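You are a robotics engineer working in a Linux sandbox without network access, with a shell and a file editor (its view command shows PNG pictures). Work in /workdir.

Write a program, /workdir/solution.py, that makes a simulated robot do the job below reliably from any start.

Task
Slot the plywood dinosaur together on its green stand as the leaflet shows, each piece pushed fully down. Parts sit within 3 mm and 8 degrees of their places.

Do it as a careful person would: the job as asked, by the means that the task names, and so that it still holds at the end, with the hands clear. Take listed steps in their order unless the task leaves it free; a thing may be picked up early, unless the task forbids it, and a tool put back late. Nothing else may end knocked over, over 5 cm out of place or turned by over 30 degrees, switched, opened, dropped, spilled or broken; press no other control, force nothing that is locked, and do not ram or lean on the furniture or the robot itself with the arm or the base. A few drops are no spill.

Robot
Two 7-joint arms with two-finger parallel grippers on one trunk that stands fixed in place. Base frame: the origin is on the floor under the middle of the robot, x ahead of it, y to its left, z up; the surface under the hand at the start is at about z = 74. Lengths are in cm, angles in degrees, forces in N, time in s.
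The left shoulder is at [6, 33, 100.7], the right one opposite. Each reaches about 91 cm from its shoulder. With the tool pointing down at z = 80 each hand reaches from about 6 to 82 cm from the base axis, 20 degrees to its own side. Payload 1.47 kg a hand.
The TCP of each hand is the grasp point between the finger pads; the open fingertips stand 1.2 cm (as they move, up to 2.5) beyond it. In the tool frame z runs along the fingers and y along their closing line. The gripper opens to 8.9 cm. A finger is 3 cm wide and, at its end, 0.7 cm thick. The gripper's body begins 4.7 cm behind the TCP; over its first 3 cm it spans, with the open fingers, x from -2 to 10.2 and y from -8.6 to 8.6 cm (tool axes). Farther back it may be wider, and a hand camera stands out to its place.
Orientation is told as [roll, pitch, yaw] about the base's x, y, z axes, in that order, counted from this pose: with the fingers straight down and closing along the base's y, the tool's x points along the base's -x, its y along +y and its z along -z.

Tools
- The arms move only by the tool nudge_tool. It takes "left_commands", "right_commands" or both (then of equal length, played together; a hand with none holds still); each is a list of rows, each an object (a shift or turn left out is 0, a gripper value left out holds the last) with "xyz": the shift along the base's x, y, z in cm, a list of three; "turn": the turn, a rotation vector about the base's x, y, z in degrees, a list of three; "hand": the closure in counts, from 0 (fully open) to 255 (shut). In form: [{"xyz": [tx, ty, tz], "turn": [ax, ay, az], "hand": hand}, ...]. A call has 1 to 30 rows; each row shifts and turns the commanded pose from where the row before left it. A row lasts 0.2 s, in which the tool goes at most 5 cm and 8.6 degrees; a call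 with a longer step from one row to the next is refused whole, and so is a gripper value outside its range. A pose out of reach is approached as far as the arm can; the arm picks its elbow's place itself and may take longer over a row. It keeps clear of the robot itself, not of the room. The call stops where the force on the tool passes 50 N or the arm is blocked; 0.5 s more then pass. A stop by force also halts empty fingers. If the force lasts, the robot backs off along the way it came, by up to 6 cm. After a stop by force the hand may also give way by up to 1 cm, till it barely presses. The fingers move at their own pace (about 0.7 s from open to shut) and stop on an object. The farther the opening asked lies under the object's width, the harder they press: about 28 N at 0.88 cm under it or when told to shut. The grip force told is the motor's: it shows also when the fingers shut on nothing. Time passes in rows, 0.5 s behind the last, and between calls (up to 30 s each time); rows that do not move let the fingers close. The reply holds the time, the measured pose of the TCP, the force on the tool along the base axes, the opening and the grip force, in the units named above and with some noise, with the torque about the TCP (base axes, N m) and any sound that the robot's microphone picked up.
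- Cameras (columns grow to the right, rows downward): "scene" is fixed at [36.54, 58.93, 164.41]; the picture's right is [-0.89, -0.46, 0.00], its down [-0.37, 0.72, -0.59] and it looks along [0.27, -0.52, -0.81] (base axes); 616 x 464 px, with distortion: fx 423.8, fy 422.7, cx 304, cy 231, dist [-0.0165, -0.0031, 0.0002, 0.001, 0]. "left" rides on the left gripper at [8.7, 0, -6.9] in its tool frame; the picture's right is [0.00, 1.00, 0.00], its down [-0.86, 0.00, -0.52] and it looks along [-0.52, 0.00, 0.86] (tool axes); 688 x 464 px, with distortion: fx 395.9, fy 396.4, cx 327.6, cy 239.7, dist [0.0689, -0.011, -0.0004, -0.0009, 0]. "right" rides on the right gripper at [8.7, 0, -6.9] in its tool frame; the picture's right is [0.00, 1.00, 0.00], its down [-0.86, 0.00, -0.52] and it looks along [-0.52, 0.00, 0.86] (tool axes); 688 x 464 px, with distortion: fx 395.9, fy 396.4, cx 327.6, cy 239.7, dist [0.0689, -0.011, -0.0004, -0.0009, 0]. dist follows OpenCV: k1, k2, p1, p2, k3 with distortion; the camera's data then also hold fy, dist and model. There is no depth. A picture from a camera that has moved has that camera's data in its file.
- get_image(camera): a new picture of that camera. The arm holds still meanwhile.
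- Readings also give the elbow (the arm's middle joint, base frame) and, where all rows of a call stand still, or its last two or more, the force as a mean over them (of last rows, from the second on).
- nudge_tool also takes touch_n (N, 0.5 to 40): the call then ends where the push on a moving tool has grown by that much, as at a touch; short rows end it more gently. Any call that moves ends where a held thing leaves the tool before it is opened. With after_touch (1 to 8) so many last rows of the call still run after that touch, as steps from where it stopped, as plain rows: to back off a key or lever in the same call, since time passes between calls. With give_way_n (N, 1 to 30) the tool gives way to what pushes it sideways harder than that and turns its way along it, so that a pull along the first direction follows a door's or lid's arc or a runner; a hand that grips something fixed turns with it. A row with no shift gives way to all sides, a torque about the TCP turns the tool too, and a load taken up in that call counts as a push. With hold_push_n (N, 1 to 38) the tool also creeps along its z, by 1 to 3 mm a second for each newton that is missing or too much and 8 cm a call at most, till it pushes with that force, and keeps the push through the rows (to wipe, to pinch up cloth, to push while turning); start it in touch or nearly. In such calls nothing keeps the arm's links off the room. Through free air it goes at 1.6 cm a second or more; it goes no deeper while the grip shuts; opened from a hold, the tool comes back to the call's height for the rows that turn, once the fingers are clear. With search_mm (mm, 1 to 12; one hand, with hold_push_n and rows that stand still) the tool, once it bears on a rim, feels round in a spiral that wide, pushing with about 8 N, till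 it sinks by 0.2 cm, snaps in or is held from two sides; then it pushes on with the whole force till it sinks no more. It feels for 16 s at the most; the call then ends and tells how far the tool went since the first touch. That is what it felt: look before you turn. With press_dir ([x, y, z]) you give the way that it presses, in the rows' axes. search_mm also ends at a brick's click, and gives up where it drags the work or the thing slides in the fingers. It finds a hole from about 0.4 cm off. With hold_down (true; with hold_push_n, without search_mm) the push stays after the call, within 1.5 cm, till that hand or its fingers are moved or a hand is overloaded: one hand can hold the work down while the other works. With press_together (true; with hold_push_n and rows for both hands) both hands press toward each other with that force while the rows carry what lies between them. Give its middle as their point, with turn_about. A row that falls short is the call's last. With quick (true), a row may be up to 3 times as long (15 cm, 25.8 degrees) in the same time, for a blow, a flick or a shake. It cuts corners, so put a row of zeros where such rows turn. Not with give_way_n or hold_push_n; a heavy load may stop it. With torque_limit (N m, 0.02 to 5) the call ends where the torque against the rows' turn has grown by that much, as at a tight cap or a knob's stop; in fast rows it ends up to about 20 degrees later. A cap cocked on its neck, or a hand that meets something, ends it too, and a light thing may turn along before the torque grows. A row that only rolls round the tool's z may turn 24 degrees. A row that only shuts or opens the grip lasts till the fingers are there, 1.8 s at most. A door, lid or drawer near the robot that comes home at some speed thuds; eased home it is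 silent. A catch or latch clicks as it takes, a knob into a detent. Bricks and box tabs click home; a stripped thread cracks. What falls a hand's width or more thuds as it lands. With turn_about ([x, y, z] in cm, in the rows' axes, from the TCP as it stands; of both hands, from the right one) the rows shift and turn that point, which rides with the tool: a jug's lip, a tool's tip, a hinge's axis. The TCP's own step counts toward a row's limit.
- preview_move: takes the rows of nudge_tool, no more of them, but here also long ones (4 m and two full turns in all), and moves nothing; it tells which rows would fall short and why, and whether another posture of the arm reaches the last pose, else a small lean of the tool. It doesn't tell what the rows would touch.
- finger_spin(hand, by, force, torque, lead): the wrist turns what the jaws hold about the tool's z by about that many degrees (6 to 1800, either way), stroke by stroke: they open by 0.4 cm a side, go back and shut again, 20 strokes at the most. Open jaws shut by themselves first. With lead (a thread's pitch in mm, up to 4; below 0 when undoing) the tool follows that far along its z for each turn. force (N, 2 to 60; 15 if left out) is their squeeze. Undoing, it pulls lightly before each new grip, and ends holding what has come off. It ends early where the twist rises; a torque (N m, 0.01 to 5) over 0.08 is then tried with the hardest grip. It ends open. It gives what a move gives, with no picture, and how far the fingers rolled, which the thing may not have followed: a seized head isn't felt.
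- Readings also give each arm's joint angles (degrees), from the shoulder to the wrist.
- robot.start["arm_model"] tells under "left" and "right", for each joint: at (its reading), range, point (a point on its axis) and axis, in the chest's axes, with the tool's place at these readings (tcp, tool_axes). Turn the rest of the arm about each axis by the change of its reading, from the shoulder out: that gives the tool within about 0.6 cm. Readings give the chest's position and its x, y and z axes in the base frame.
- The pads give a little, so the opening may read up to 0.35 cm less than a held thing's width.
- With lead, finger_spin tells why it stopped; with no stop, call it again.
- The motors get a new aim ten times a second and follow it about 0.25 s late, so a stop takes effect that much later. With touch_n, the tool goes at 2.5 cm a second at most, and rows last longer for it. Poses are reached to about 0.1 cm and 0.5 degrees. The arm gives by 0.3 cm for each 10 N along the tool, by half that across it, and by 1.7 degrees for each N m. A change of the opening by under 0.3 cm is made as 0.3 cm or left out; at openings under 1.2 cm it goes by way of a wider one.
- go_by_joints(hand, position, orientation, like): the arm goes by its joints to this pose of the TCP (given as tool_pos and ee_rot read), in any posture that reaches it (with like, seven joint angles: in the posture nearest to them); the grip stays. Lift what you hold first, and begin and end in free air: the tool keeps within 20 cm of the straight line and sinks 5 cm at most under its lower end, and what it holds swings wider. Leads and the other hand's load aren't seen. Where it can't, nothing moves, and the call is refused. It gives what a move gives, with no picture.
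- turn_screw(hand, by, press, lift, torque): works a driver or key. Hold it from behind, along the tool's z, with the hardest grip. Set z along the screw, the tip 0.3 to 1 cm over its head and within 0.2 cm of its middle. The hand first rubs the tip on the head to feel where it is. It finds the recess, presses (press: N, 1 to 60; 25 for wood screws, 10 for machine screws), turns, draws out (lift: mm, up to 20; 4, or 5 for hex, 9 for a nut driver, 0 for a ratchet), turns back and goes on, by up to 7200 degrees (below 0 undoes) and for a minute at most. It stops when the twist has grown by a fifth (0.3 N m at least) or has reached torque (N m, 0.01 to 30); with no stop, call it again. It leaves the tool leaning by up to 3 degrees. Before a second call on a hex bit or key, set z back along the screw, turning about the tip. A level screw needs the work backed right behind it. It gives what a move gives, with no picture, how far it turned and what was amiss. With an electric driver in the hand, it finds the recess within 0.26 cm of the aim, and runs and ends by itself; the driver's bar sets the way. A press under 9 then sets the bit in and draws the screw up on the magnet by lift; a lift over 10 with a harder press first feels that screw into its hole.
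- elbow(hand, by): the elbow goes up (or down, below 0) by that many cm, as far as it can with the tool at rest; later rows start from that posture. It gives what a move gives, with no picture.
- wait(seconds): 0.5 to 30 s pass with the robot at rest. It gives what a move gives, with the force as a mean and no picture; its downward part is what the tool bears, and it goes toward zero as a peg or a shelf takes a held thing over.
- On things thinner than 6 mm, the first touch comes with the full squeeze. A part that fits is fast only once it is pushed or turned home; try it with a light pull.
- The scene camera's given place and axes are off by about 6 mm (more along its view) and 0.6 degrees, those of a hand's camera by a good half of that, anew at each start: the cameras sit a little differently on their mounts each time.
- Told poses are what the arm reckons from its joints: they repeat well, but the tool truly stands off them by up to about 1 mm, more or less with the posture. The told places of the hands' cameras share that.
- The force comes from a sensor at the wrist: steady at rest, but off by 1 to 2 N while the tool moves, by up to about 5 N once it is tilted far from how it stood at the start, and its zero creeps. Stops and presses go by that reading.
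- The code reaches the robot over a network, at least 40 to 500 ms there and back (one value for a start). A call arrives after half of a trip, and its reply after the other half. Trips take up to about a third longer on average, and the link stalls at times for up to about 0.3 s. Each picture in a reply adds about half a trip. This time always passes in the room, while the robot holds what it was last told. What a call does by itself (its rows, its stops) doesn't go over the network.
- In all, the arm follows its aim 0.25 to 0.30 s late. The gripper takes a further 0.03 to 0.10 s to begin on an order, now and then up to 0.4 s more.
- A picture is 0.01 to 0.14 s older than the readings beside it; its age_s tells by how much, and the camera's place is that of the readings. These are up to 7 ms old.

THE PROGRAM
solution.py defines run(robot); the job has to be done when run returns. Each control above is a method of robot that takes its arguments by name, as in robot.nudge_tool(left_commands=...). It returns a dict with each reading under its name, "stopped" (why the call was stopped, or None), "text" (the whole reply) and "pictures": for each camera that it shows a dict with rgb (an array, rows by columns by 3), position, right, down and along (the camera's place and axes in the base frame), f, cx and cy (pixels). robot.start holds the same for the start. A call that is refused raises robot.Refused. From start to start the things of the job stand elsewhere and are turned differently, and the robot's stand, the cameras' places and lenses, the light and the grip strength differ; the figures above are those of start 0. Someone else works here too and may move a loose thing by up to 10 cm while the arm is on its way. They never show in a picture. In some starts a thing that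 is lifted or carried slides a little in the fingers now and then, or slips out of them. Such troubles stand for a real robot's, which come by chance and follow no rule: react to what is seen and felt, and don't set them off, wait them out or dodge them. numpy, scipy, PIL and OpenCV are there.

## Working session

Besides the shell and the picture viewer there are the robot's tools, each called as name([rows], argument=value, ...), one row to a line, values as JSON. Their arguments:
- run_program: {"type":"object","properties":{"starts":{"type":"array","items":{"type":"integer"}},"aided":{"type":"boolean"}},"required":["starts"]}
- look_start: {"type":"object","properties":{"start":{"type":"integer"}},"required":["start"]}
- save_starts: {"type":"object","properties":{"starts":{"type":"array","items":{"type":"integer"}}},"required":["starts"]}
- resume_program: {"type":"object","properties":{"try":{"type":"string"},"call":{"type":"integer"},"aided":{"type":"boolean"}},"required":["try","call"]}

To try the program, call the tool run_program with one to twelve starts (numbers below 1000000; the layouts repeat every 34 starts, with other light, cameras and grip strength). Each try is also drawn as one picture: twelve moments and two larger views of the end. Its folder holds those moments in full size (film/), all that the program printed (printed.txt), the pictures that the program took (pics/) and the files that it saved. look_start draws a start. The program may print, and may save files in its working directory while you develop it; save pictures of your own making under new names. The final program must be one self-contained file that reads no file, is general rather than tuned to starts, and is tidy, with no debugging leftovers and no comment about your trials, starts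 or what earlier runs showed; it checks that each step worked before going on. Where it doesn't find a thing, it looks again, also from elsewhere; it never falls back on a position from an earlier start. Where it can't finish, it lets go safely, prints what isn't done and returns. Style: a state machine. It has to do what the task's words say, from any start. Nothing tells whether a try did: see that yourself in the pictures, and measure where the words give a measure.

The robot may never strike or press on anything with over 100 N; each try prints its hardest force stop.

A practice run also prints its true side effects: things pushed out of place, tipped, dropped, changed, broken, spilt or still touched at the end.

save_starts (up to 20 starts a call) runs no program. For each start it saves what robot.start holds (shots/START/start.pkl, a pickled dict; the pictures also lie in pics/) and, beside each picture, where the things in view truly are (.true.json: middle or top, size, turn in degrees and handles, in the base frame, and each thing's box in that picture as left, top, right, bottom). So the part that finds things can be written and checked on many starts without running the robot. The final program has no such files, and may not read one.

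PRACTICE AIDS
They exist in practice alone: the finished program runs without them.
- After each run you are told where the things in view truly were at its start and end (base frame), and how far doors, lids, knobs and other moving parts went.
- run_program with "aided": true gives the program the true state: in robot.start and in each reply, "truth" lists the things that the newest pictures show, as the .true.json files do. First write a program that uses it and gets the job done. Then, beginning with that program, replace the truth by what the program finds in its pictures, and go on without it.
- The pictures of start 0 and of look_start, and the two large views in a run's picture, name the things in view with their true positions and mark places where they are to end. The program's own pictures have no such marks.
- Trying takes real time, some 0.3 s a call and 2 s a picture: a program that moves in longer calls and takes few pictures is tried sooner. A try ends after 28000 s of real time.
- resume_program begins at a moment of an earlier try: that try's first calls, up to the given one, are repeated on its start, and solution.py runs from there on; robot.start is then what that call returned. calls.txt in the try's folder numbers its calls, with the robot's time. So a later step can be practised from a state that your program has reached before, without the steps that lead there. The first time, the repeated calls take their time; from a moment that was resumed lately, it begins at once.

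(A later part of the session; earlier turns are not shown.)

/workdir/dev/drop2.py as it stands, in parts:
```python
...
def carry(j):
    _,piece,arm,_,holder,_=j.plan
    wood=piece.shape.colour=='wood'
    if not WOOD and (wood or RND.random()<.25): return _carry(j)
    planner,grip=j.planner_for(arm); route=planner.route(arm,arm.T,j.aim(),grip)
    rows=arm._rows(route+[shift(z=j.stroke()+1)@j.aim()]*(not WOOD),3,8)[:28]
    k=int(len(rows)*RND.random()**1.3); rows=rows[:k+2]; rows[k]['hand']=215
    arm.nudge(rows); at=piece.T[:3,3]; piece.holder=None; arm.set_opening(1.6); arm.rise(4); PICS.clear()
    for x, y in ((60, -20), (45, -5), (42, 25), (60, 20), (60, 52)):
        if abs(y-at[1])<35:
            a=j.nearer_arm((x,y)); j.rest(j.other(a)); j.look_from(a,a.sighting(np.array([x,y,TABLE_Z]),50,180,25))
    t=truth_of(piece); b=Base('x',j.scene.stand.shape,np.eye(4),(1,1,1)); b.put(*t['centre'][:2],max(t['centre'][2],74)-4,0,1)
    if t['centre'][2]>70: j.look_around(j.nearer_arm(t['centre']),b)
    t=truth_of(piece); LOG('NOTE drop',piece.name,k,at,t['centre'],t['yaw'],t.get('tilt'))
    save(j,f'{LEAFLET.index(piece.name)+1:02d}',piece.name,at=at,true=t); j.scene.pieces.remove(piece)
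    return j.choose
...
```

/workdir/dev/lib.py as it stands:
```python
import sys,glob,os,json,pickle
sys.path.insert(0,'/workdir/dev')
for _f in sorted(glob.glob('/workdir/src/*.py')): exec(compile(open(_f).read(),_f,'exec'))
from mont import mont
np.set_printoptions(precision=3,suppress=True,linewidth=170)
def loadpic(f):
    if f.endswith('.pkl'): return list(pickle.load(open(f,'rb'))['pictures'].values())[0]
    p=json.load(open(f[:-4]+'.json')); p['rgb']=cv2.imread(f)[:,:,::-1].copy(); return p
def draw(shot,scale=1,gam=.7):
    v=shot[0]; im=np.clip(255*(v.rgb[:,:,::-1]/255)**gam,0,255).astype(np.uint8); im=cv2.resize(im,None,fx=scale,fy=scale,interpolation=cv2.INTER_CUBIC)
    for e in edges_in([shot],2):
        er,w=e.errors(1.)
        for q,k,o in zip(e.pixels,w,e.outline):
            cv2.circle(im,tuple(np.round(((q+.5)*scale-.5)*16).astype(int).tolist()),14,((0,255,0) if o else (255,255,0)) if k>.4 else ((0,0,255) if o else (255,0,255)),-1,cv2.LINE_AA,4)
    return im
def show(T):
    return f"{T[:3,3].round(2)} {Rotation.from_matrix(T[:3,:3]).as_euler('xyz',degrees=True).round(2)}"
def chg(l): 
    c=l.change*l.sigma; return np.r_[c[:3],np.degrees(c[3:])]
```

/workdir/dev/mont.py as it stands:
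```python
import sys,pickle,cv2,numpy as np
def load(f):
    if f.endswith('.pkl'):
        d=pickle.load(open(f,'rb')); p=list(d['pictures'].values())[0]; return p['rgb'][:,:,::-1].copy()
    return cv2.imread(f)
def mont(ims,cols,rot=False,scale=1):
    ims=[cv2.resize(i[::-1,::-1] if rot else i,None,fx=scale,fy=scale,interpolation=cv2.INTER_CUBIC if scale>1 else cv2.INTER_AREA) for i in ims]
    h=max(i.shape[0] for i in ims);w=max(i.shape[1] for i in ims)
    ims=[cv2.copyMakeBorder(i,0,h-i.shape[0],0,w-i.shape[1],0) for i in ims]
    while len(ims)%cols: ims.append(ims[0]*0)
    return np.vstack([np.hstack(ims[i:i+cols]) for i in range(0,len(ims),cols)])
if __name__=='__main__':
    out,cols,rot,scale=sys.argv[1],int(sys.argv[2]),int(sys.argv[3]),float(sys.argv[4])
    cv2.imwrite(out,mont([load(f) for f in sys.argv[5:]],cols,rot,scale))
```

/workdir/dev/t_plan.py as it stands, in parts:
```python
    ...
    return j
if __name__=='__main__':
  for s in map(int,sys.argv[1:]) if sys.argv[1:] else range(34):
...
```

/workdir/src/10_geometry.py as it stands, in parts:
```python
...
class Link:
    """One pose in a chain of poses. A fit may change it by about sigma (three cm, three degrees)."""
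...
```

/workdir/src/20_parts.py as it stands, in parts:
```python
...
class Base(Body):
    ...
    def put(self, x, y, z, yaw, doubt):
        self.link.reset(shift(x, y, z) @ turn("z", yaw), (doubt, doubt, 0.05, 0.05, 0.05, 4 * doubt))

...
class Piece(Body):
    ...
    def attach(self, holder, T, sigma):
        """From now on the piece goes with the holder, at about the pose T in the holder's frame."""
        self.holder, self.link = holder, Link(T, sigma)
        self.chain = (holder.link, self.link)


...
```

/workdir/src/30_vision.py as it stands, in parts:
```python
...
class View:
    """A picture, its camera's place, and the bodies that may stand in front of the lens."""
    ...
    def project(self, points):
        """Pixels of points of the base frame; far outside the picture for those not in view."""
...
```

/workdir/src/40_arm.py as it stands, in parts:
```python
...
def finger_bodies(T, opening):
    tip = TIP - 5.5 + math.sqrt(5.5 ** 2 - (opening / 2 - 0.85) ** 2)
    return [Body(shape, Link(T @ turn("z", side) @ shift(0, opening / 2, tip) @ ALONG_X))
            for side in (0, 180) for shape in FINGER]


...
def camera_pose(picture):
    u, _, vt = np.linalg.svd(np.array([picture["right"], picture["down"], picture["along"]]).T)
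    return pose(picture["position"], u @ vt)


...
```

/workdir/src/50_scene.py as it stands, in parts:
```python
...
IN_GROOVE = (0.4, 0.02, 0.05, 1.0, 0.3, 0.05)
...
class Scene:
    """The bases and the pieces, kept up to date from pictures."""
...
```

run_program(starts=[5,6,7,8,9,22], aided=true)

```text
start 5: the program ran to its end; ended at 567 s after 341 calls; force stops 0; side effects: none; picture: runs/017_start5/film.png
truly, at the start (base frame, cm): dinosaur stand middle [68.1, 19.5, 75.3], turned -77.0 degrees; dinosaur backbone middle [51.5, 12.6, 78.8], turned -94.0 degrees; front legs piece middle [58.4, 52.7, 82.1], turned -78.0 degrees; hind legs piece middle [74.0, -12.5, 82.2], turned -100.0 degrees; dinosaur rib middle [59.9, 45.8, 79.6], turned -78.0 degrees; dinosaur rib middle [57.7, 56.1, 80.3], turned -78.0 degrees; dinosaur rib middle [72.8, -19.4, 80.7], turned -100.0 degrees; dinosaur rib middle [75.2, -5.6, 80.5], turned -100.0 degrees; dinosaur rib middle [59.1, 49.2, 80.0], turned -78.0 degrees; dinosaur rib middle [72.3, -22.9, 79.1], turned -100.0 degrees; dinosaur rib middle [56.2, 62.9, 78.6], turned -78.0 degrees; dinosaur rib middle [74.6, -9.1, 78.1], turned -100.0 degrees; neck frill middle [73.4, -16.0, 79.0], turned -100.0 degrees; horns piece middle [56.9, 59.5, 78.8], turned -78.0 degrees; grooved batten middle [51.5, 12.5, 75.1], turned -94.0 degrees; slotted parts block middle [73.7, -14.2, 75.1], turned -100.0 degrees
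truly, at the end (base frame, cm): dinosaur stand middle [68.1, 19.5, 75.3], turned -77.0 degrees; dinosaur backbone middle [61.4, 16.1, 79.5], turned -82.0 degrees; front legs piece middle [59.1, 22.4, 76.9], turned 11.0 degrees; hind legs piece middle [73.1, -9.7, 81.7], turned -104.0 degrees; dinosaur rib middle [66.7, 24.7, 77.5], turned -171.0 degrees; dinosaur rib middle [59.9, 49.0, 81.7], turned -74.0 degrees; dinosaur rib middle [69.0, 10.1, 76.9], turned -60.0 degrees; dinosaur rib middle [75.2, -5.3, 80.5], turned -100.0 degrees; dinosaur rib middle [59.1, 49.5, 80.0], turned -78.0 degrees; dinosaur rib middle [72.4, -8.4, 78.7], turned -19.0 degrees; dinosaur rib middle [55.7, 60.8, 79.7], turned -93.0 degrees; dinosaur rib middle [74.7, -9.0, 78.1], turned -100.0 degrees; neck frill middle [70.3, 9.7, 77.5], turned -61.0 degrees; horns piece middle [56.9, 59.3, 78.8], turned -78.0 degrees; grooved batten middle [51.4, 12.5, 75.1], turned -94.0 degrees; dinosaur leaflet middle [95.2, 17.0, 87.3], turned -84.0 degrees
CRASH

start 6: the program ran to its end; ended at 543 s after 322 calls; force stops 0; side effects: dino hind legs on the floor; picture: runs/017_start6/film.png
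truly, at the start (base frame, cm): dinosaur stand middle [57.4, 16.3, 75.3], turned -83.0 degrees; dinosaur backbone middle [40.9, 16.7, 78.8], turned -84.0 degrees; front legs piece middle [68.9, 45.1, 82.1], turned -95.0 degrees; hind legs piece middle [65.3, -17.2, 82.2], turned -95.0 degrees; dinosaur rib middle [68.2, 38.2, 79.6], turned -95.0 degrees; dinosaur rib middle [69.2, 48.6, 80.3], turned -95.0 degrees; dinosaur rib middle [64.7, -24.2, 80.7], turned -95.0 degrees; dinosaur rib middle [65.8, -10.2, 80.5], turned -95.0 degrees; dinosaur rib middle [68.6, 41.6, 80.0], turned -95.0 degrees; dinosaur rib middle [64.4, -27.7, 79.1], turned -95.0 degrees; dinosaur rib middle [69.9, 55.6, 78.6], turned -95.0 degrees; dinosaur rib middle [65.5, -13.7, 78.1], turned -95.0 degrees; neck frill middle [64.9, -20.7, 79.0], turned -95.0 degrees; horns piece middle [69.5, 52.1, 78.8], turned -95.0 degrees; grooved batten middle [40.9, 16.6, 75.1], turned -84.0 degrees; slotted parts block middle [65.1, -19.0, 75.1], turned -95.0 degrees
truly, at the end (base frame, cm): dinosaur stand middle [57.4, 16.3, 75.3], turned -83.0 degrees; dinosaur backbone middle [45.8, 17.4, 75.6], turned -81.0 degrees; front legs piece middle [69.0, 45.5, 82.1], turned -95.0 degrees; hind legs piece middle [-4.6, -26.5, 3.6], turned 87.0 degrees; dinosaur rib middle [68.2, 38.2, 79.6], turned -95.0 degrees; dinosaur rib middle [69.2, 48.6, 80.3], turned -95.0 degrees; dinosaur rib middle [65.2, -22.2, 81.4], turned -95.0 degrees; dinosaur rib middle [72.9, -0.4, 74.3], turned -161.0 degrees; dinosaur rib middle [68.6, 41.6, 80.0], turned -95.0 degrees; dinosaur rib middle [54.4, -31.9, 75.2], turned -163.0 degrees; dinosaur rib middle [69.9, 55.6, 78.6], turned -95.0 degrees; dinosaur rib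 middle [65.5, -13.7, 78.1], turned -95.0 degrees; neck frill middle [65.0, -20.7, 79.0], turned -95.0 degrees; horns piece middle [69.5, 52.1, 78.8], turned -95.0 degrees; slotted parts block middle [65.1, -19.0, 75.1], turned -95.0 degrees; dinosaur leaflet middle [90.1, 3.3, 87.3], turned -93.0 degrees
CRASH

start 7: the program ran to its end; ended at 731 s after 434 calls; force stops 0; side effects: dino front legs on the floor; picture: runs/017_start7/film.png
truly, at the start (base frame, cm): dinosaur stand middle [70.1, 24.6, 75.3], turned -105.0 degrees; dinosaur backbone middle [50.2, 22.2, 78.8], turned -89.0 degrees; front legs piece middle [67.2, 52.8, 82.1], turned -89.0 degrees; hind legs piece middle [72.6, -7.7, 82.2], turned -78.0 degrees; dinosaur rib middle [67.3, 45.9, 79.6], turned -89.0 degrees; dinosaur rib middle [67.1, 56.3, 80.3], turned -89.0 degrees; dinosaur rib middle [74.1, -14.5, 80.7], turned -78.0 degrees; dinosaur rib middle [71.1, -0.9, 80.5], turned -78.0 degrees; dinosaur rib middle [67.2, 49.4, 80.0], turned -89.0 degrees; dinosaur rib middle [74.9, -18.0, 79.1], turned -78.0 degrees; dinosaur rib middle [66.9, 63.3, 78.6], turned -89.0 degrees; dinosaur rib middle [71.9, -4.3, 78.1], turned -78.0 degrees; neck frill middle [73.4, -11.1, 79.0], turned -78.0 degrees; horns piece middle [66.9, 59.8, 78.8], turned -89.0 degrees; grooved batten middle [50.2, 22.1, 75.1], turned -89.0 degrees
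truly, at the end (base frame, cm): dinosaur stand middle [70.1, 24.6, 75.3], turned -105.0 degrees; dinosaur backbone middle [48.9, 23.5, 76.5], turned -99.0 degrees; hind legs piece middle [81.1, 17.9, 75.8], turned -46.0 degrees; dinosaur rib middle [69.9, 33.5, 76.9], turned -130.0 degrees; dinosaur rib middle [83.5, 20.2, 76.4], turned 134.0 degrees; dinosaur rib middle [74.7, -14.5, 80.7], turned -77.0 degrees; dinosaur rib middle [62.7, 0.1, 75.3], turned -58.0 degrees; dinosaur rib middle [53.8, 34.2, 76.9], turned -22.0 degrees; dinosaur rib middle [85.0, -14.1, 75.1], turned 61.0 degrees; dinosaur rib middle [60.1, 31.9, 74.3], turned -104.0 degrees; dinosaur rib middle [72.3, -4.2, 78.1], turned -78.0 degrees; neck frill middle [79.5, 12.1, 75.8], turned 119.0 degrees; horns piece middle [69.9, 51.1, 80.2], turned -96.0 degrees; dinosaur leaflet middle [98.2, 19.7, 87.3], turned -82.0 degrees; grooved batten middle [50.2, 22.1, 75.1], turned -89.0 degrees; slotted parts block middle [67.1, 54.6, 75.1], turned -89.0 degrees
CRASH

start 8: the program ran to its end; ended at 715 s after 386 calls; force stops 0; side effects: none; picture: runs/017_start8/film.png
truly, at the start (base frame, cm): dinosaur stand middle [60.7, 24.4, 75.3], turned -85.0 degrees; dinosaur backbone middle [45.4, 14.0, 78.8], turned -96.0 degrees; front legs piece middle [50.2, 53.4, 82.1], turned -94.0 degrees; hind legs piece middle [62.9, -5.2, 82.2], turned -107.0 degrees; dinosaur rib middle [49.7, 46.4, 79.6], turned -94.0 degrees; dinosaur rib middle [50.4, 56.9, 80.3], turned -94.0 degrees; dinosaur rib middle [60.9, -11.9, 80.7], turned -107.0 degrees; dinosaur rib middle [64.9, 1.5, 80.5], turned -107.0 degrees; dinosaur rib middle [50.0, 49.9, 80.0], turned -94.0 degrees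; dinosaur rib middle [59.9, -15.2, 79.1], turned -107.0 degrees; dinosaur rib middle [50.8, 63.9, 78.6], turned -94.0 degrees; dinosaur rib middle [63.9, -1.8, 78.1], turned -107.0 degrees; neck frill middle [61.9, -8.5, 79.0], turned -107.0 degrees; horns piece middle [50.5, 60.4, 78.8], turned -94.0 degrees; grooved batten middle [45.4, 13.9, 75.1], turned -96.0 degrees; slotted parts block middle [62.4, -6.8, 75.1], turned -107.0 degrees
truly, at the end (base frame, cm): dinosaur stand middle [60.7, 24.4, 75.3], turned -85.0 degrees; dinosaur backbone middle [60.7, 24.8, 86.9], turned -85.0 degrees; front legs piece middle [60.3, 24.0, 76.9], turned 95.0 degrees; hind legs piece middle [61.4, 17.2, 82.2], turned -85.0 degrees; dinosaur rib middle [54.8, 38.6, 76.9], turned -140.0 degrees; dinosaur rib middle [69.2, 34.3, 76.2], turned -175.0 degrees; dinosaur rib middle [57.7, 15.1, 81.1], turned -83.0 degrees; dinosaur rib middle [65.0, 1.8, 80.5], turned -107.0 degrees; dinosaur rib middle [51.9, 31.7, 77.1], turned -64.0 degrees; dinosaur rib middle [61.7, 14.5, 87.3], turned -85.0 degrees; dinosaur rib middle [69.3, 72.1, 77.8], turned -60.0 degrees; dinosaur rib middle [63.9, -1.8, 78.1], turned -107.0 degrees; neck frill middle [53.2, 7.3, 75.9], turned -137.0 degrees; horns piece middle [52.3, 56.7, 78.8], turned -94.0 degrees; grooved batten middle [45.4, 13.9, 75.1], turned -96.0 degrees; slotted parts block middle [62.4, -6.8, 75.1], turned -107.0 degrees
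jam blue rib 1.8459658803000423
jam blue rib 1.8526050937039855
jam blue rib 1.8843365625666877

start 9: the program ran to its end; ended at 885 s after 451 calls; force stops 0; side effects: none; picture: runs/017_start9/film.png
truly, at the start (base frame, cm): dinosaur stand middle [67.2, 19.9, 75.3], turned -84.0 degrees; dinosaur backbone middle [51.9, 29.2, 78.8], turned -90.0 degrees; front legs piece middle [69.0, 53.0, 82.1], turned -98.0 degrees; hind legs piece middle [72.7, -11.7, 82.2], turned -85.0 degrees; dinosaur rib middle [68.1, 46.1, 79.6], turned -98.0 degrees; dinosaur rib middle [69.5, 56.5, 80.3], turned -98.0 degrees; dinosaur rib middle [73.3, -18.7, 80.7], turned -85.0 degrees; dinosaur rib middle [72.2, -4.7, 80.5], turned -85.0 degrees; dinosaur rib middle [68.6, 49.5, 80.0], turned -98.0 degrees; dinosaur rib middle [73.6, -22.1, 79.1], turned -85.0 degrees; dinosaur rib middle [70.4, 63.4, 78.6], turned -98.0 degrees; dinosaur rib middle [72.4, -8.2, 78.1], turned -85.0 degrees; neck frill middle [73.0, -15.2, 79.0], turned -85.0 degrees; horns piece middle [69.9, 59.9, 78.8], turned -98.0 degrees; grooved batten middle [51.9, 29.0, 75.1], turned -90.0 degrees; slotted parts block middle [72.9, -13.4, 75.1], turned -85.0 degrees
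truly, at the end (base frame, cm): dinosaur stand middle [67.2, 19.9, 75.3], turned -84.0 degrees; dinosaur backbone middle [67.1, 20.1, 87.2], turned -84.0 degrees; front legs piece middle [66.5, 26.5, 82.1], turned -84.0 degrees; hind legs piece middle [67.9, 12.6, 82.2], turned -84.0 degrees; dinosaur rib middle [68.1, 46.0, 79.6], turned -98.0 degrees; dinosaur rib middle [66.8, 23.7, 87.7], turned -84.0 degrees; dinosaur rib middle [71.4, -4.3, 77.1], turned -118.0 degrees; dinosaur rib middle [72.7, 0.4, 76.8], turned -118.0 degrees; dinosaur rib middle [67.6, 15.3, 88.1], turned -84.0 degrees; dinosaur rib middle [68.2, 9.8, 87.1], turned -84.0 degrees; dinosaur rib middle [68.5, 7.0, 86.1], turned -84.0 degrees; dinosaur rib middle [68.8, 4.0, 86.0], turned -84.0 degrees; neck frill middle [80.8, 41.4, 74.3], turned -19.0 degrees; horns piece middle [65.6, 34.9, 88.0], turned -84.0 degrees; slotted parts block middle [72.9, -13.4, 75.1], turned -85.0 degrees; slotted parts block middle [69.3, 54.7, 75.1], turned -98.0 degrees

start 22: the program ran to its end; ended at 738 s after 419 calls; force stops 0; side effects: dino rib orange on the floor; picture: runs/017_start22/film.png
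truly, at the start (base frame, cm): dinosaur stand middle [70.1, 15.6, 75.3], turned 132.0 degrees; dinosaur backbone middle [46.1, 7.6, 78.8], turned -92.0 degrees; front legs piece middle [63.1, 44.9, 82.1], turned -104.0 degrees; hind legs piece middle [71.9, -13.8, 82.2], turned -99.0 degrees; dinosaur rib middle [61.4, 38.1, 79.6], turned -104.0 degrees; dinosaur rib middle [64.0, 48.3, 80.3], turned -104.0 degrees; dinosaur rib middle [70.8, -20.7, 80.7], turned -99.0 degrees; dinosaur rib middle [73.0, -6.9, 80.5], turned -99.0 degrees; dinosaur rib middle [62.3, 41.5, 80.0], turned -104.0 degrees; dinosaur rib middle [70.3, -24.2, 79.1], turned -99.0 degrees; dinosaur rib middle [65.7, 55.1, 78.6], turned -104.0 degrees; dinosaur rib middle [72.4, -10.3, 78.1], turned -99.0 degrees; neck frill middle [71.3, -17.3, 79.0], turned -99.0 degrees; horns piece middle [64.8, 51.7, 78.8], turned -104.0 degrees; grooved batten middle [46.1, 7.5, 75.1], turned -92.0 degrees; slotted parts block middle [71.6, -15.5, 75.1], turned -99.0 degrees
truly, at the end (base frame, cm): dinosaur stand middle [70.1, 15.6, 75.3], turned 132.0 degrees; dinosaur backbone middle [70.2, 15.5, 87.2], turned 132.0 degrees; front legs piece middle [74.6, 10.7, 82.1], turned -48.0 degrees; hind legs piece middle [65.2, 21.1, 82.2], turned -48.0 degrees; dinosaur rib middle [76.9, 34.7, 74.3], turned -122.0 degrees; dinosaur rib middle [55.8, 10.5, 74.3], turned -20.0 degrees; dinosaur rib middle [68.9, 16.9, 87.8], turned -48.0 degrees; dinosaur rib middle [67.1, 19.0, 88.1], turned -49.0 degrees; dinosaur rib middle [69.9, -24.3, 79.1], turned -98.0 degrees; dinosaur rib middle [78.7, 46.3, 74.3], turned -6.0 degrees; dinosaur rib middle [70.7, 0.7, 75.9], turned -153.0 degrees; neck frill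 middle [78.3, 6.5, 88.6], turned -48.0 degrees; horns piece middle [71.0, 50.0, 76.8], turned -104.0 degrees; grooved batten middle [46.0, 7.5, 75.1], turned -93.0 degrees; slotted parts block middle [71.6, -15.7, 75.1], turned -98.0 degrees; slotted parts block middle [63.6, 46.6, 75.1], turned -104.0 degrees
```

```bash
cd /workdir; for d in runs/017*; do echo == $d; grep -E "NOTE|TROUBLE|Error|left the tool" $d/log.txt | sed 's/  */ /g; s/NOTE drop//' | cut -c1-100; done; grep -h "leaflet" runs/017_start5/log.txt | head -2; python3 - <<'E'
import pickle
d=pickle.load(open('/workdir/runs/017_start5/drop_00.pkl','rb'))
print([t for t in d['truth'] if 'dino' not in t['name'] or 'leaflet' in t['name']][-6:])
E
```

```text
== runs/017_start22
 orange rib 5 [64.52 46.4 95.84] [70.7, 38.6, 0.3] -148.0 90
 red rib 2 [61.48 37.87 88.26] [76.9, 34.7, 74.3] -122.0 90
 teal rib 14 [67.16 18.92 91.12] [66.9, 19.1, 90.1] -48.0 17
 green rib 15 [68.9 16.74 87.39] [69.2, 16.6, 89.9] -47.0 20
 yellow rib 16 [71.02 13. 95.46] [55.8, 10.5, 74.3] -20.0 90
 pink rib 6 [69.4 -1.56 94.89] [70.7, 0.7, 75.9] -153.0 60
 purple rib 7 [64.63 46.63 94.93] [78.7, 46.3, 74.3] -6.0 90
 blue rib 0 [ 70.28 -24.44 82.77] [69.9, -24.3, 79.1] -99.0 0
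 TROUBLE the fingers missed the horns [(([ 64.52, 51.6 , 82.34, 177. , -22.16, 15.54]), [-26.8, 31.7
== runs/017_start5
 front legs 15 [66.48 25.98 95.74] [57.0, 21.6, 79.9] -152.0 71
 hind legs 2 [ 73.95 -12.43 88.66] [73.6, -9.8, 81.7] -105.0 45
 backbone 10 [65.49 17.96 95.98] [61.4, 16.1, 79.5] -82.0 4
 orange rib 9 [61.4 43.1 95.78] [59.9, 49.0, 81.7] -74.0 8
 red rib 12 [65.95 28.72 95.75] [66.7, 24.7, 77.5] -171.0 90
 TROUBLE the hand met something above the teal rib [(([ 58.93, 49.29, 87.65, -177.52, -18.79, -15.25
 TROUBLE the hand met something above the green rib [(([ 74.57, -5.36, 88.56, 173.04, -14.14, 38.34]
 yellow rib 14 [69.23 9.28 95.76] [69.0, 10.0, 76.9] -82.0 90
 TROUBLE the hand met something above the pink rib [(([ 48.01, 54.96, 110.01, 180. , -0.31, 0.16]), 
 purple rib 3 [56.06 62.95 91.46] [56.0, 61.0, 79.7] -83.0 27
 blue rib 8 [ 71.57 -11.7 94.9 ] [72.4, -8.4, 78.7] -19.0 121
 TROUBLE the hand met something above the horns [(([ 56.56, 59.56, 84.36, -177.3 , -18.18, -15.34]),
 frill 12 [69.29 8.37 94.86] [70.3, 9.7, 77.5] -61.0 90
ValueError: max() iterable argument is empty
== runs/017_start6
 front legs 0 [68.89 45.06 82.71] [68.9, 45.1, 82.1] -96.0 0
 hind legs 4 [ 65.3 -17.31 94.73] [-4.0, -25.3, 4.1] 84.0 75
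 backbone 3 [40.98 16.05 91.61] [45.8, 17.4, 75.6] -81.0 110
 TROUBLE the hand met something above the orange rib [(([ 69.08, 48.59, 86.56, 178.42, -8.91, 15.44]
 red rib 3 [68.27 38.09 90.78] [68.2, 38.1, 79.6] -95.0 0
 TROUBLE the hand met something above the teal rib [(([ 68.42, 41.49, 86.37, 178.96, -8.24, 15.68]),
 green rib 5 [65.49 -8.88 95.7 ] [72.9, -0.4, 74.3] -161.0 90
 yellow rib 2 [ 64.65 -24.65 88.56] [65.2, -21.8, 81.3] -95.0 25
 pink rib 0 [ 65.59 -13.79 82.54] [65.5, -13.7, 78.1] -95.0 1
 purple rib 0 [69.94 55.57 82.81] [69.8, 55.6, 78.6] -95.0 0
 blue rib 1 [ 64.39 -27.89 85.56] [54.4, -31.9, 75.2] -163.0 100
 TROUBLE the hand met something above the horns [(([ 69.28, 52.09, 85.81, 178.51, -9.2 , 16.09]), [-
 TROUBLE the hand met something above the frill [(([ 64.29, -20.68, 89.16, 172.56, -7.49, 46.24]), [
ValueError: max() iterable argument is empty
== runs/017_start7
 front legs 4 [67.06 52.9 94.52] [-100.3, 48.5, 7.3] -87.0 0
 hind legs 11 [68.75 14.45 95.76] [81.0, 18.2, 75.9] -22.0 100
 backbone 3 [50.19 21.67 91.05] [48.9, 23.5, 76.5] -99.0 90
 orange rib 15 [70.98 28.29 95.72] [83.0, 22.8, 76.3] 171.0 101
 red rib 9 [72.49 33.77 95.82] [69.9, 33.5, 76.9] -105.0 90
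 teal rib 11 [68.3 31.68 95.92] [53.8, 34.2, 76.9] -22.0 89
 green rib 3 [70.95 1.01 90.56] [62.8, 0.2, 75.3] -58.0 100
 yellow rib 5 [ 72.11 -12.45 95.61] [74.7, -14.4, 80.7] -77.0 0
 pink rib 4 [71.79 -4.29 93.39] [72.3, -4.2, 78.1] -78.0 0
 purple rib 12 [66.84 40.96 94.9 ] [60.1, 31.9, 74.3] -104.0 90
 blue rib 5 [ 74.56 -16.08 94.92] [85.0, -14.1, 75.1] 61.0 100
 horns 9 [71.16 47.21 94.86] [69.9, 51.1, 80.2] -96.0 1
 frill 15 [73.32 24.41 94.9 ] [79.5, 12.1, 75.8] 119.0 109
ValueError: max() iterable argument is empty
== runs/017_start8
 TROUBLE the front legs met something above its place [(([ 59.85, 30.93, 92.33, -178.99, -8.54, -16.
 TROUBLE the backbone met something above its place [(([ 60.84, 24.32, 95.66, 128.1 , -116.17, 10.99
 # 125 nudge_tool heard: thud | stopped in row 8 (left hand): the held thing left the tool; the comm
 TROUBLE the left hand was stopped on its way: stopped in row 8 (left hand): the held thing left the
 red rib 8 [56.01 38.56 95.88] [54.0, 41.4, 78.8] -89.0 1
 teal rib 9 [54.6 37.38 95.81] [51.9, 31.7, 77.1] -62.0 85
 green rib 0 [64.9 1.51 82.6 ] [64.9, 1.6, 80.5] -107.0 0
 yellow rib 15 [60.7 22.26 95.75] [57.7, 15.1, 81.1] -83.0 138
 TROUBLE the hand met something above the pink rib [(([ 63.71, -1.83, 83.01, 176.22, -25.68, 15.46])
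 purple rib 1 [50.87 63.98 85.62] [69.3, 72.1, 77.8] -60.0 0
 TROUBLE the blue rib does not go in [(([ 61.39, 13.86, 93.73, 177.67, 8.32, 27.25]), [-93.3, -43.2,
 horns 7 [53.55 52.85 94.92] [52.3, 56.7, 78.8] -94.0 1
 frill 8 [61.27 3.18 94.9 ] [53.2, 7.3, 75.9] -137.0 106
== runs/017_start9
 red rib 5 [67.95 44.44 95.81] [68.1, 46.1, 79.6] -98.0 0
 teal rib 19 [67.61 15.43 88.16] [67.6, 15.1, 90.4] -75.0 2
 green rib 3 [71.31 -0.38 90.82] [72.7, 0.4, 76.8] -85.0 89
 yellow rib 8 [71.76 -8.9 95.81] [71.4, -4.3, 77.1] -118.0 89
 pink rib 11 [68.86 4.34 89.97] [68.8, 4.0, 86.0] -84.0 45
 frill 22 [65.94 32.13 89.69] [80.8, 41.4, 74.3] -19.0 90
[{'name': 'neck frill', 'centre': [73.4, -16.0, 79.0], 'size': [0.6, 9.8, 8.5], 'yaw': -100.0, 'tilt': 0, 'foot_top_z': [74.8, 83.3]}, {'name': 'horns piece', 'centre': [56.9, 59.5, 78.8], 'size': [0.6, 4.6, 8.1], 'yaw': -78.0, 'tilt': 1, 'foot_top_z': [74.7, 82.9]}, {'name': 'slotted parts block', 'centre': [73.7, -14.2, 75.1], 'size': [21.5, 13.0, 2.2], 'yaw': -100.0, 'tilt': 0, 'foot_top_z': [74.0, 76.2]}, {'name': 'grooved batten', 'centre': [51.5, 12.5, 75.1], 'size': [42.0, 5.0, 2.2], 'yaw': -94.0, 'tilt': 0, 'foot_top_z': [74.0, 76.2]}, {'name': 'slotted parts block', 'centre': [58.0, 54.4, 75.1], 'size': [21.5, 13.0, 2.2], 'yaw': -78.0, 'tilt': 0, 'foot_top_z': [74.0, 76.2]}, {'name': 'dinosaur leaflet', 'centre': [95.2, 17.0, 87.3], 'size': [42.0, 19.3, 26.5], 'yaw': -84.0, 'tilt': 0, 'foot_top_z': [74.0, 100.5]}]
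```

```bash
cd /workdir && sed -n '/PLAN front/,/PLAN red/p' runs/017_start8/log.txt | cut -c1-250 | head -60
```

```text
  PLAN front legs left stand cost 0.1 tilt 10 [-0.26 13.68 -0.  ] [([ 38.81, -30.15]), ([43.5 ,  8.14])]
[44 84s] pick
    refit ['049_left'] block 0.8 [ 0.06  0.01  0.03  0.01 -0.   -0.07]
    settle [ 0.    0.01 -0.05] 0.15
[53 115s] carry
    refit ['057_left'] stand 0.98 [-0.02  0.01  0.03 -0.   -0.   -0.  ]
[57 120s] align
  TROUBLE the front legs met something above its place [(([  59.85,   30.93,   92.33, -178.99,   -8.54,  -16.  ]), [-0.6, 8.9, 3.3, 116.6, -2.2, 44.4, 9.4]), (([ 57.19,  14.92,  99.11, -88.78, -73.94, -68.1 ]), [-19.5, 52.5, 74.3, 103.0, 69.0, 9.3, -
[64 139s] choose
  PLAN hind legs left stand cost 0.1 tilt 10 [ 0.26 13.78  0.  ] [([57.79, 18.18]), ([47.31, 22.76])]
[64 139s] pick
    refit ['068_left'] block 0.9 [ 0.05  0.01  0.03 -0.    0.   -0.13]
    settle [-0.03  0.01 -0.01] 0.45
[74 159s] carry
    refit ['078_left'] stand 0.91 [ 0.01 -0.    0.    0.    0.    0.02]
[78 165s] align
    refit ['084_left', '085_right'] stand 0.86 [-0.03 -0.04  0.01 -0.   -0.01 -0.04] ('cam', ([-0.09, -0.08, -0.03,  0.06, -0.09,  0.01]))
      held [(0.93), (0.89)] [ 0.04 -0.21 -0.01 -0.05  0.03  0.03]
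[85 183s] insert
    settle [0.01 0.03 0.03] 0.24
    INSERT hind legs [-0.01  0.07 -0.01 -0.06  0.13  0.02] [-0.4 -0.2  0.4] 0.07
[87 188s] release
    refit ['090_left', '091_right'] stand 0.89 [ 0.02  0.    0.   -0.   -0.01 -0.02] ('cam', ([-0.08, -0.06, -0.03,  0.05, -0.08,  0.01]))
      placed hind legs [-0.    0.04  0.02  0.09 -0.01 -0.  ]
[91 192s] choose
  PLAN backbone left stand cost 0.8 tilt 10 [-0.26  6.99 -0.  ] [([ 35.33, -74.68]), ([ 48.85, -77.51])]
[91 192s] pick
    refit ['097_left'] batten 0.97 [ 0.06  0.02  0.03 -0.    0.01 -0.01]
    settle [-0.05  0.01 -0.05] 0.11
[101 216s] carry
    refit ['105_left'] stand 0.9 [-0.02  0.03 -0.   -0.    0.   -0.01]
[105 222s] align
  TROUBLE the backbone met something above its place [(([  60.84,   24.32,   95.66,  128.1 , -116.17,   10.99]), [3.7, 15.4, 1.9, 100.1, 10.3, 63.1, -83.5]), (([  42.25,   14.96,  105.91, -128.06,  -30.15,  -97.91]), [1.3, -1.0, 58.5, 125.0, -114.0, 
   !!! TILTED 111 {'name': 'dinosaur backbone', 'centre': [60.7, 23.9, 90.7], 'size': [41.5, 0.6, 8.1], 'yaw': -84.0, 'tilt': 15, 'foot_top_z': [81.4, 100.0]}
[112 238s] choose
  PLAN orange rib left stand cost 0.1 tilt 10 [-0.26 11.24 -0.  ] [([ 40.07, -34.11]), ([45.47, 10.96])]
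[112 238s] pick
    refit ['116_left'] block 0.78 [ 0.    0.    0.03  0.   -0.   -0.01]
    settle [-0.05 -0.02 -0.06] 0.15
[122 259s] carry
      # 125 nudge_tool heard: thud | stopped in row 8 (left hand): the held thing left the tool; the commanded pose is now the measured one
   !!! TILTED 125 {'name': 'dinosaur backbone', 'centre': [60.7, 24.8, 86.2], 'size': [41.5, 0.6, 8.1], 'yaw': -85.0, 'tilt': 19, 'foot_top_z': [75.7, 96.7]}
   !!! TILTED 125 {'name': 'front legs piece', 'centre': [60.3, 24.0, 76.9], 'size': [0.6, 9.4, 14.7], 'yaw': 146.0, 'tilt': 90, 'foot_top_z': [76.6, 77.2]}
   !!! TILTED 125 {'name': 'dinosaur rib', 'centre': [67.5, 36.1, 77.6], 'size': [0.6, 10.0, 10.9], 'yaw': -160.0, 'tilt': 105, 'foot_top_z': [75.8, 79.4]}
  TROUBLE the left hand was stopped on its way: stopped in row 8 (left hand): the held thing left the tool; the commanded pose is now the measured one [(([  60.19,   28.08,  106.92, -178.38,   -8.14,  -15.59]), [2.9, 4.7, 3.3, 97.3, -2.8, 68.3, 12.3]
   !!! TILTED 126 {'name': 'dinosaur rib', 'centre': [69.2, 34.3, 76.2], 'size': [0.6, 10.0, 10.9], 'yaw': -175.0, 'tilt': 110, 'foot_top_z': [73.5, 78.9]}
[127 267s] choose
  PLAN red rib left stand cost 0.0 tilt 10 [-0.26  9.88 -0.  ] [([ 34.78, -22.36]), ([44.25,  4.86])]
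```

```bash
cd /workdir && sed -n 50,64p runs/017_start8/calls.txt | cut -c1-200; grep "TROUBLE the front" runs/017_start8/log.txt; sed -n '/PLAN front/,/PLAN hind/p' runs/016_start8/log.txt | cut -c1-200; python3 dev/mont.py view/a.png 2 0 0.8 runs/017_start8/ov_057_left.jpg runs/017_start8/film/$(ls runs/017_start8/film | sed -n 3p); ls runs/017_start8/film
```

```text
50 107.2 s nudge_tool
51 112.0 s nudge_tool
52 113.2 s nudge_tool
53 115.0 s nudge_tool
54 117.9 s nudge_tool
55 118.2 s preview_move
56 120.4 s nudge_tool
57 120.7 s get_image
58 122.4 s nudge_tool
59 125.5 s go_by_joints
60 127.6 s nudge_tool
61 128.6 s nudge_tool
62 136.8 s nudge_tool
63 138.0 s nudge_tool
64 139.2 s nudge_tool
  TROUBLE the front legs met something above its place [(([  59.85,   30.93,   92.33, -178.99,   -8.54,  -16.  ]), [-0.6, 8.9, 3.3, 116.6, -2.2, 44.4, 9.4]), (([ 57.19,  14.92,  99.11, -88.78, -73.94, -68.1 ]), [-19.5, 52.5, 74.3, 103.0, 69.0, 9.3, -125.8])]
  PLAN front legs left stand cost 0.1 tilt 10 [-0.26 13.68 -0.  ] [([ 38.81, -30.13]), ([43.49,  8.13])]
[44 80s] pick
    refit ['049_left'] block 0.78 [ 0.07  0.03  0.03  0.01 -0.   -0.07]
    settle [ 0.05 -0.01 -0.02] 0.29
[53 108s] carry
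    refit ['057_left'] stand 0.98 [ 0.   -0.01  0.01  0.   -0.    0.  ]
[57 113s] align
    refit ['063_left', '064_right'] stand 0.9 [-0.01  0.    0.02 -0.01 -0.01 -0.02] ('cam', ([-0.06, -0.12, -0.02,  0.09, -0.05,  0.01]))
      held [(0.91), (0.88)] [-0.03 -0.05  0.01 -0.02 -0.01 -0.09]
[64 129s] insert
    settle [-0.03  0.04  0.08] 0.15
    INSERT front legs [-0.01  0.05 -0.01 -0.11  0.06 -0.08] [-0.9 -0.1  0.4] 0.05
[67 135s] release
    refit ['070_left', '071_right'] stand 0.98 [ 0.02  0.    0.02  0.01 -0.03 -0.  ] ('cam', ([-0.06, -0.12, -0.03,  0.09, -0.05,  0.01]))
      placed front legs [-0.    0.01 -0.   -0.01  0.08  0.03]
[71 139s] choose
  PLAN hind legs left stand cost 0.1 tilt 10 [ 0.26 13.78  0.  ] [([57.79, 18.14]), ([47.28, 22.77])]
00_0s.png
01_24s.png
02_55s.png
03_107s.png
04_137s.png
05_175s.png
06_229s.png
07_286s.png
08_355s.png
09_491s.png
10_605s.png
11_715s.png
```

View /workdir/view/a.png

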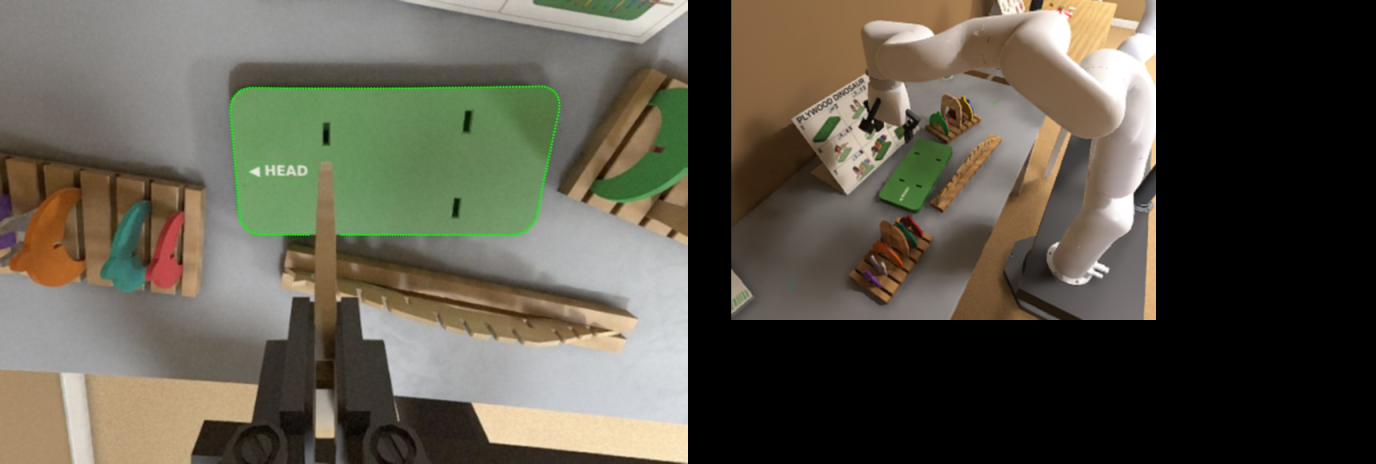

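```bash
cd /workdir && cat > dev/dumps.py <<'E'
from lib import *
def load(f):
    d=pickle.load(open(f,'rb')); S=Scene()
    for b,(x,y,yaw) in zip(S.bases,d['bases']): b.put(x,y,74,yaw,.5); b.found=True
    for p in S.pieces:
        if p.name in d['pieces']: i,T=d['pieces'][p.name]; p.attach(S.bases[i],T,IN_GROOVE)
    V=[]
    for side,p,T,op in d['pics']:
        p=dict(p)
        if p['rgb'].ndim<3: p['rgb']=cv2.imdecode(p['rgb'],1)
        V.append(View(p,(Link(camera_pose(p),(.06,)*6),Link(d['me'][side])),d['white'][side],finger_bodies(T,op)))
    return d,S,V,next((p for p in S.pieces if p.name==d['piece']),None)
def crop(v,im,pt,r=9,size=200):
    c=v.project(np.array(pt,float)); k=im.shape[0]/v.size[1]; h=int(k*r*v.focal[0]/math.dist(pt,v.T[:3,3]))
    return cv2.resize(cv2.getRectSubPix(im,(2*h,2*h),tuple(map(float,np.clip(c,0,v.size-1)*k))),(size,size),interpolation=cv2.INTER_AREA)
def plain(v): return np.clip(255*(v.rgb[:,:,::-1]/255)**.8,0,255).astype(np.uint8)
if __name__=='__main__':
    ims=[]
    for f in sorted(glob.glob('runs/017*/drop_*.pkl')):
        if f.endswith('00.pkl'): continue
        d=pickle.load(open(f,'rb')); t=d['true']
        if t['centre'][2]<70 or (t['tilt']<3 and abs(t['foot_top_z'][0]-74.8)<.3): continue
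        d,S,V,p=load(f); v=V[-2]; im=crop(v,plain(v),t['centre'],max(9,p.shape.radius),190); cv2.putText(im,f[14:-4].replace('/drop',''),(2,12),0,.45,(255,255,255)); ims.append(im)
    cv2.imwrite('view/a.png',mont(ims,8))
E
python3 dev/dumps.py
```

```text
(no output)
```

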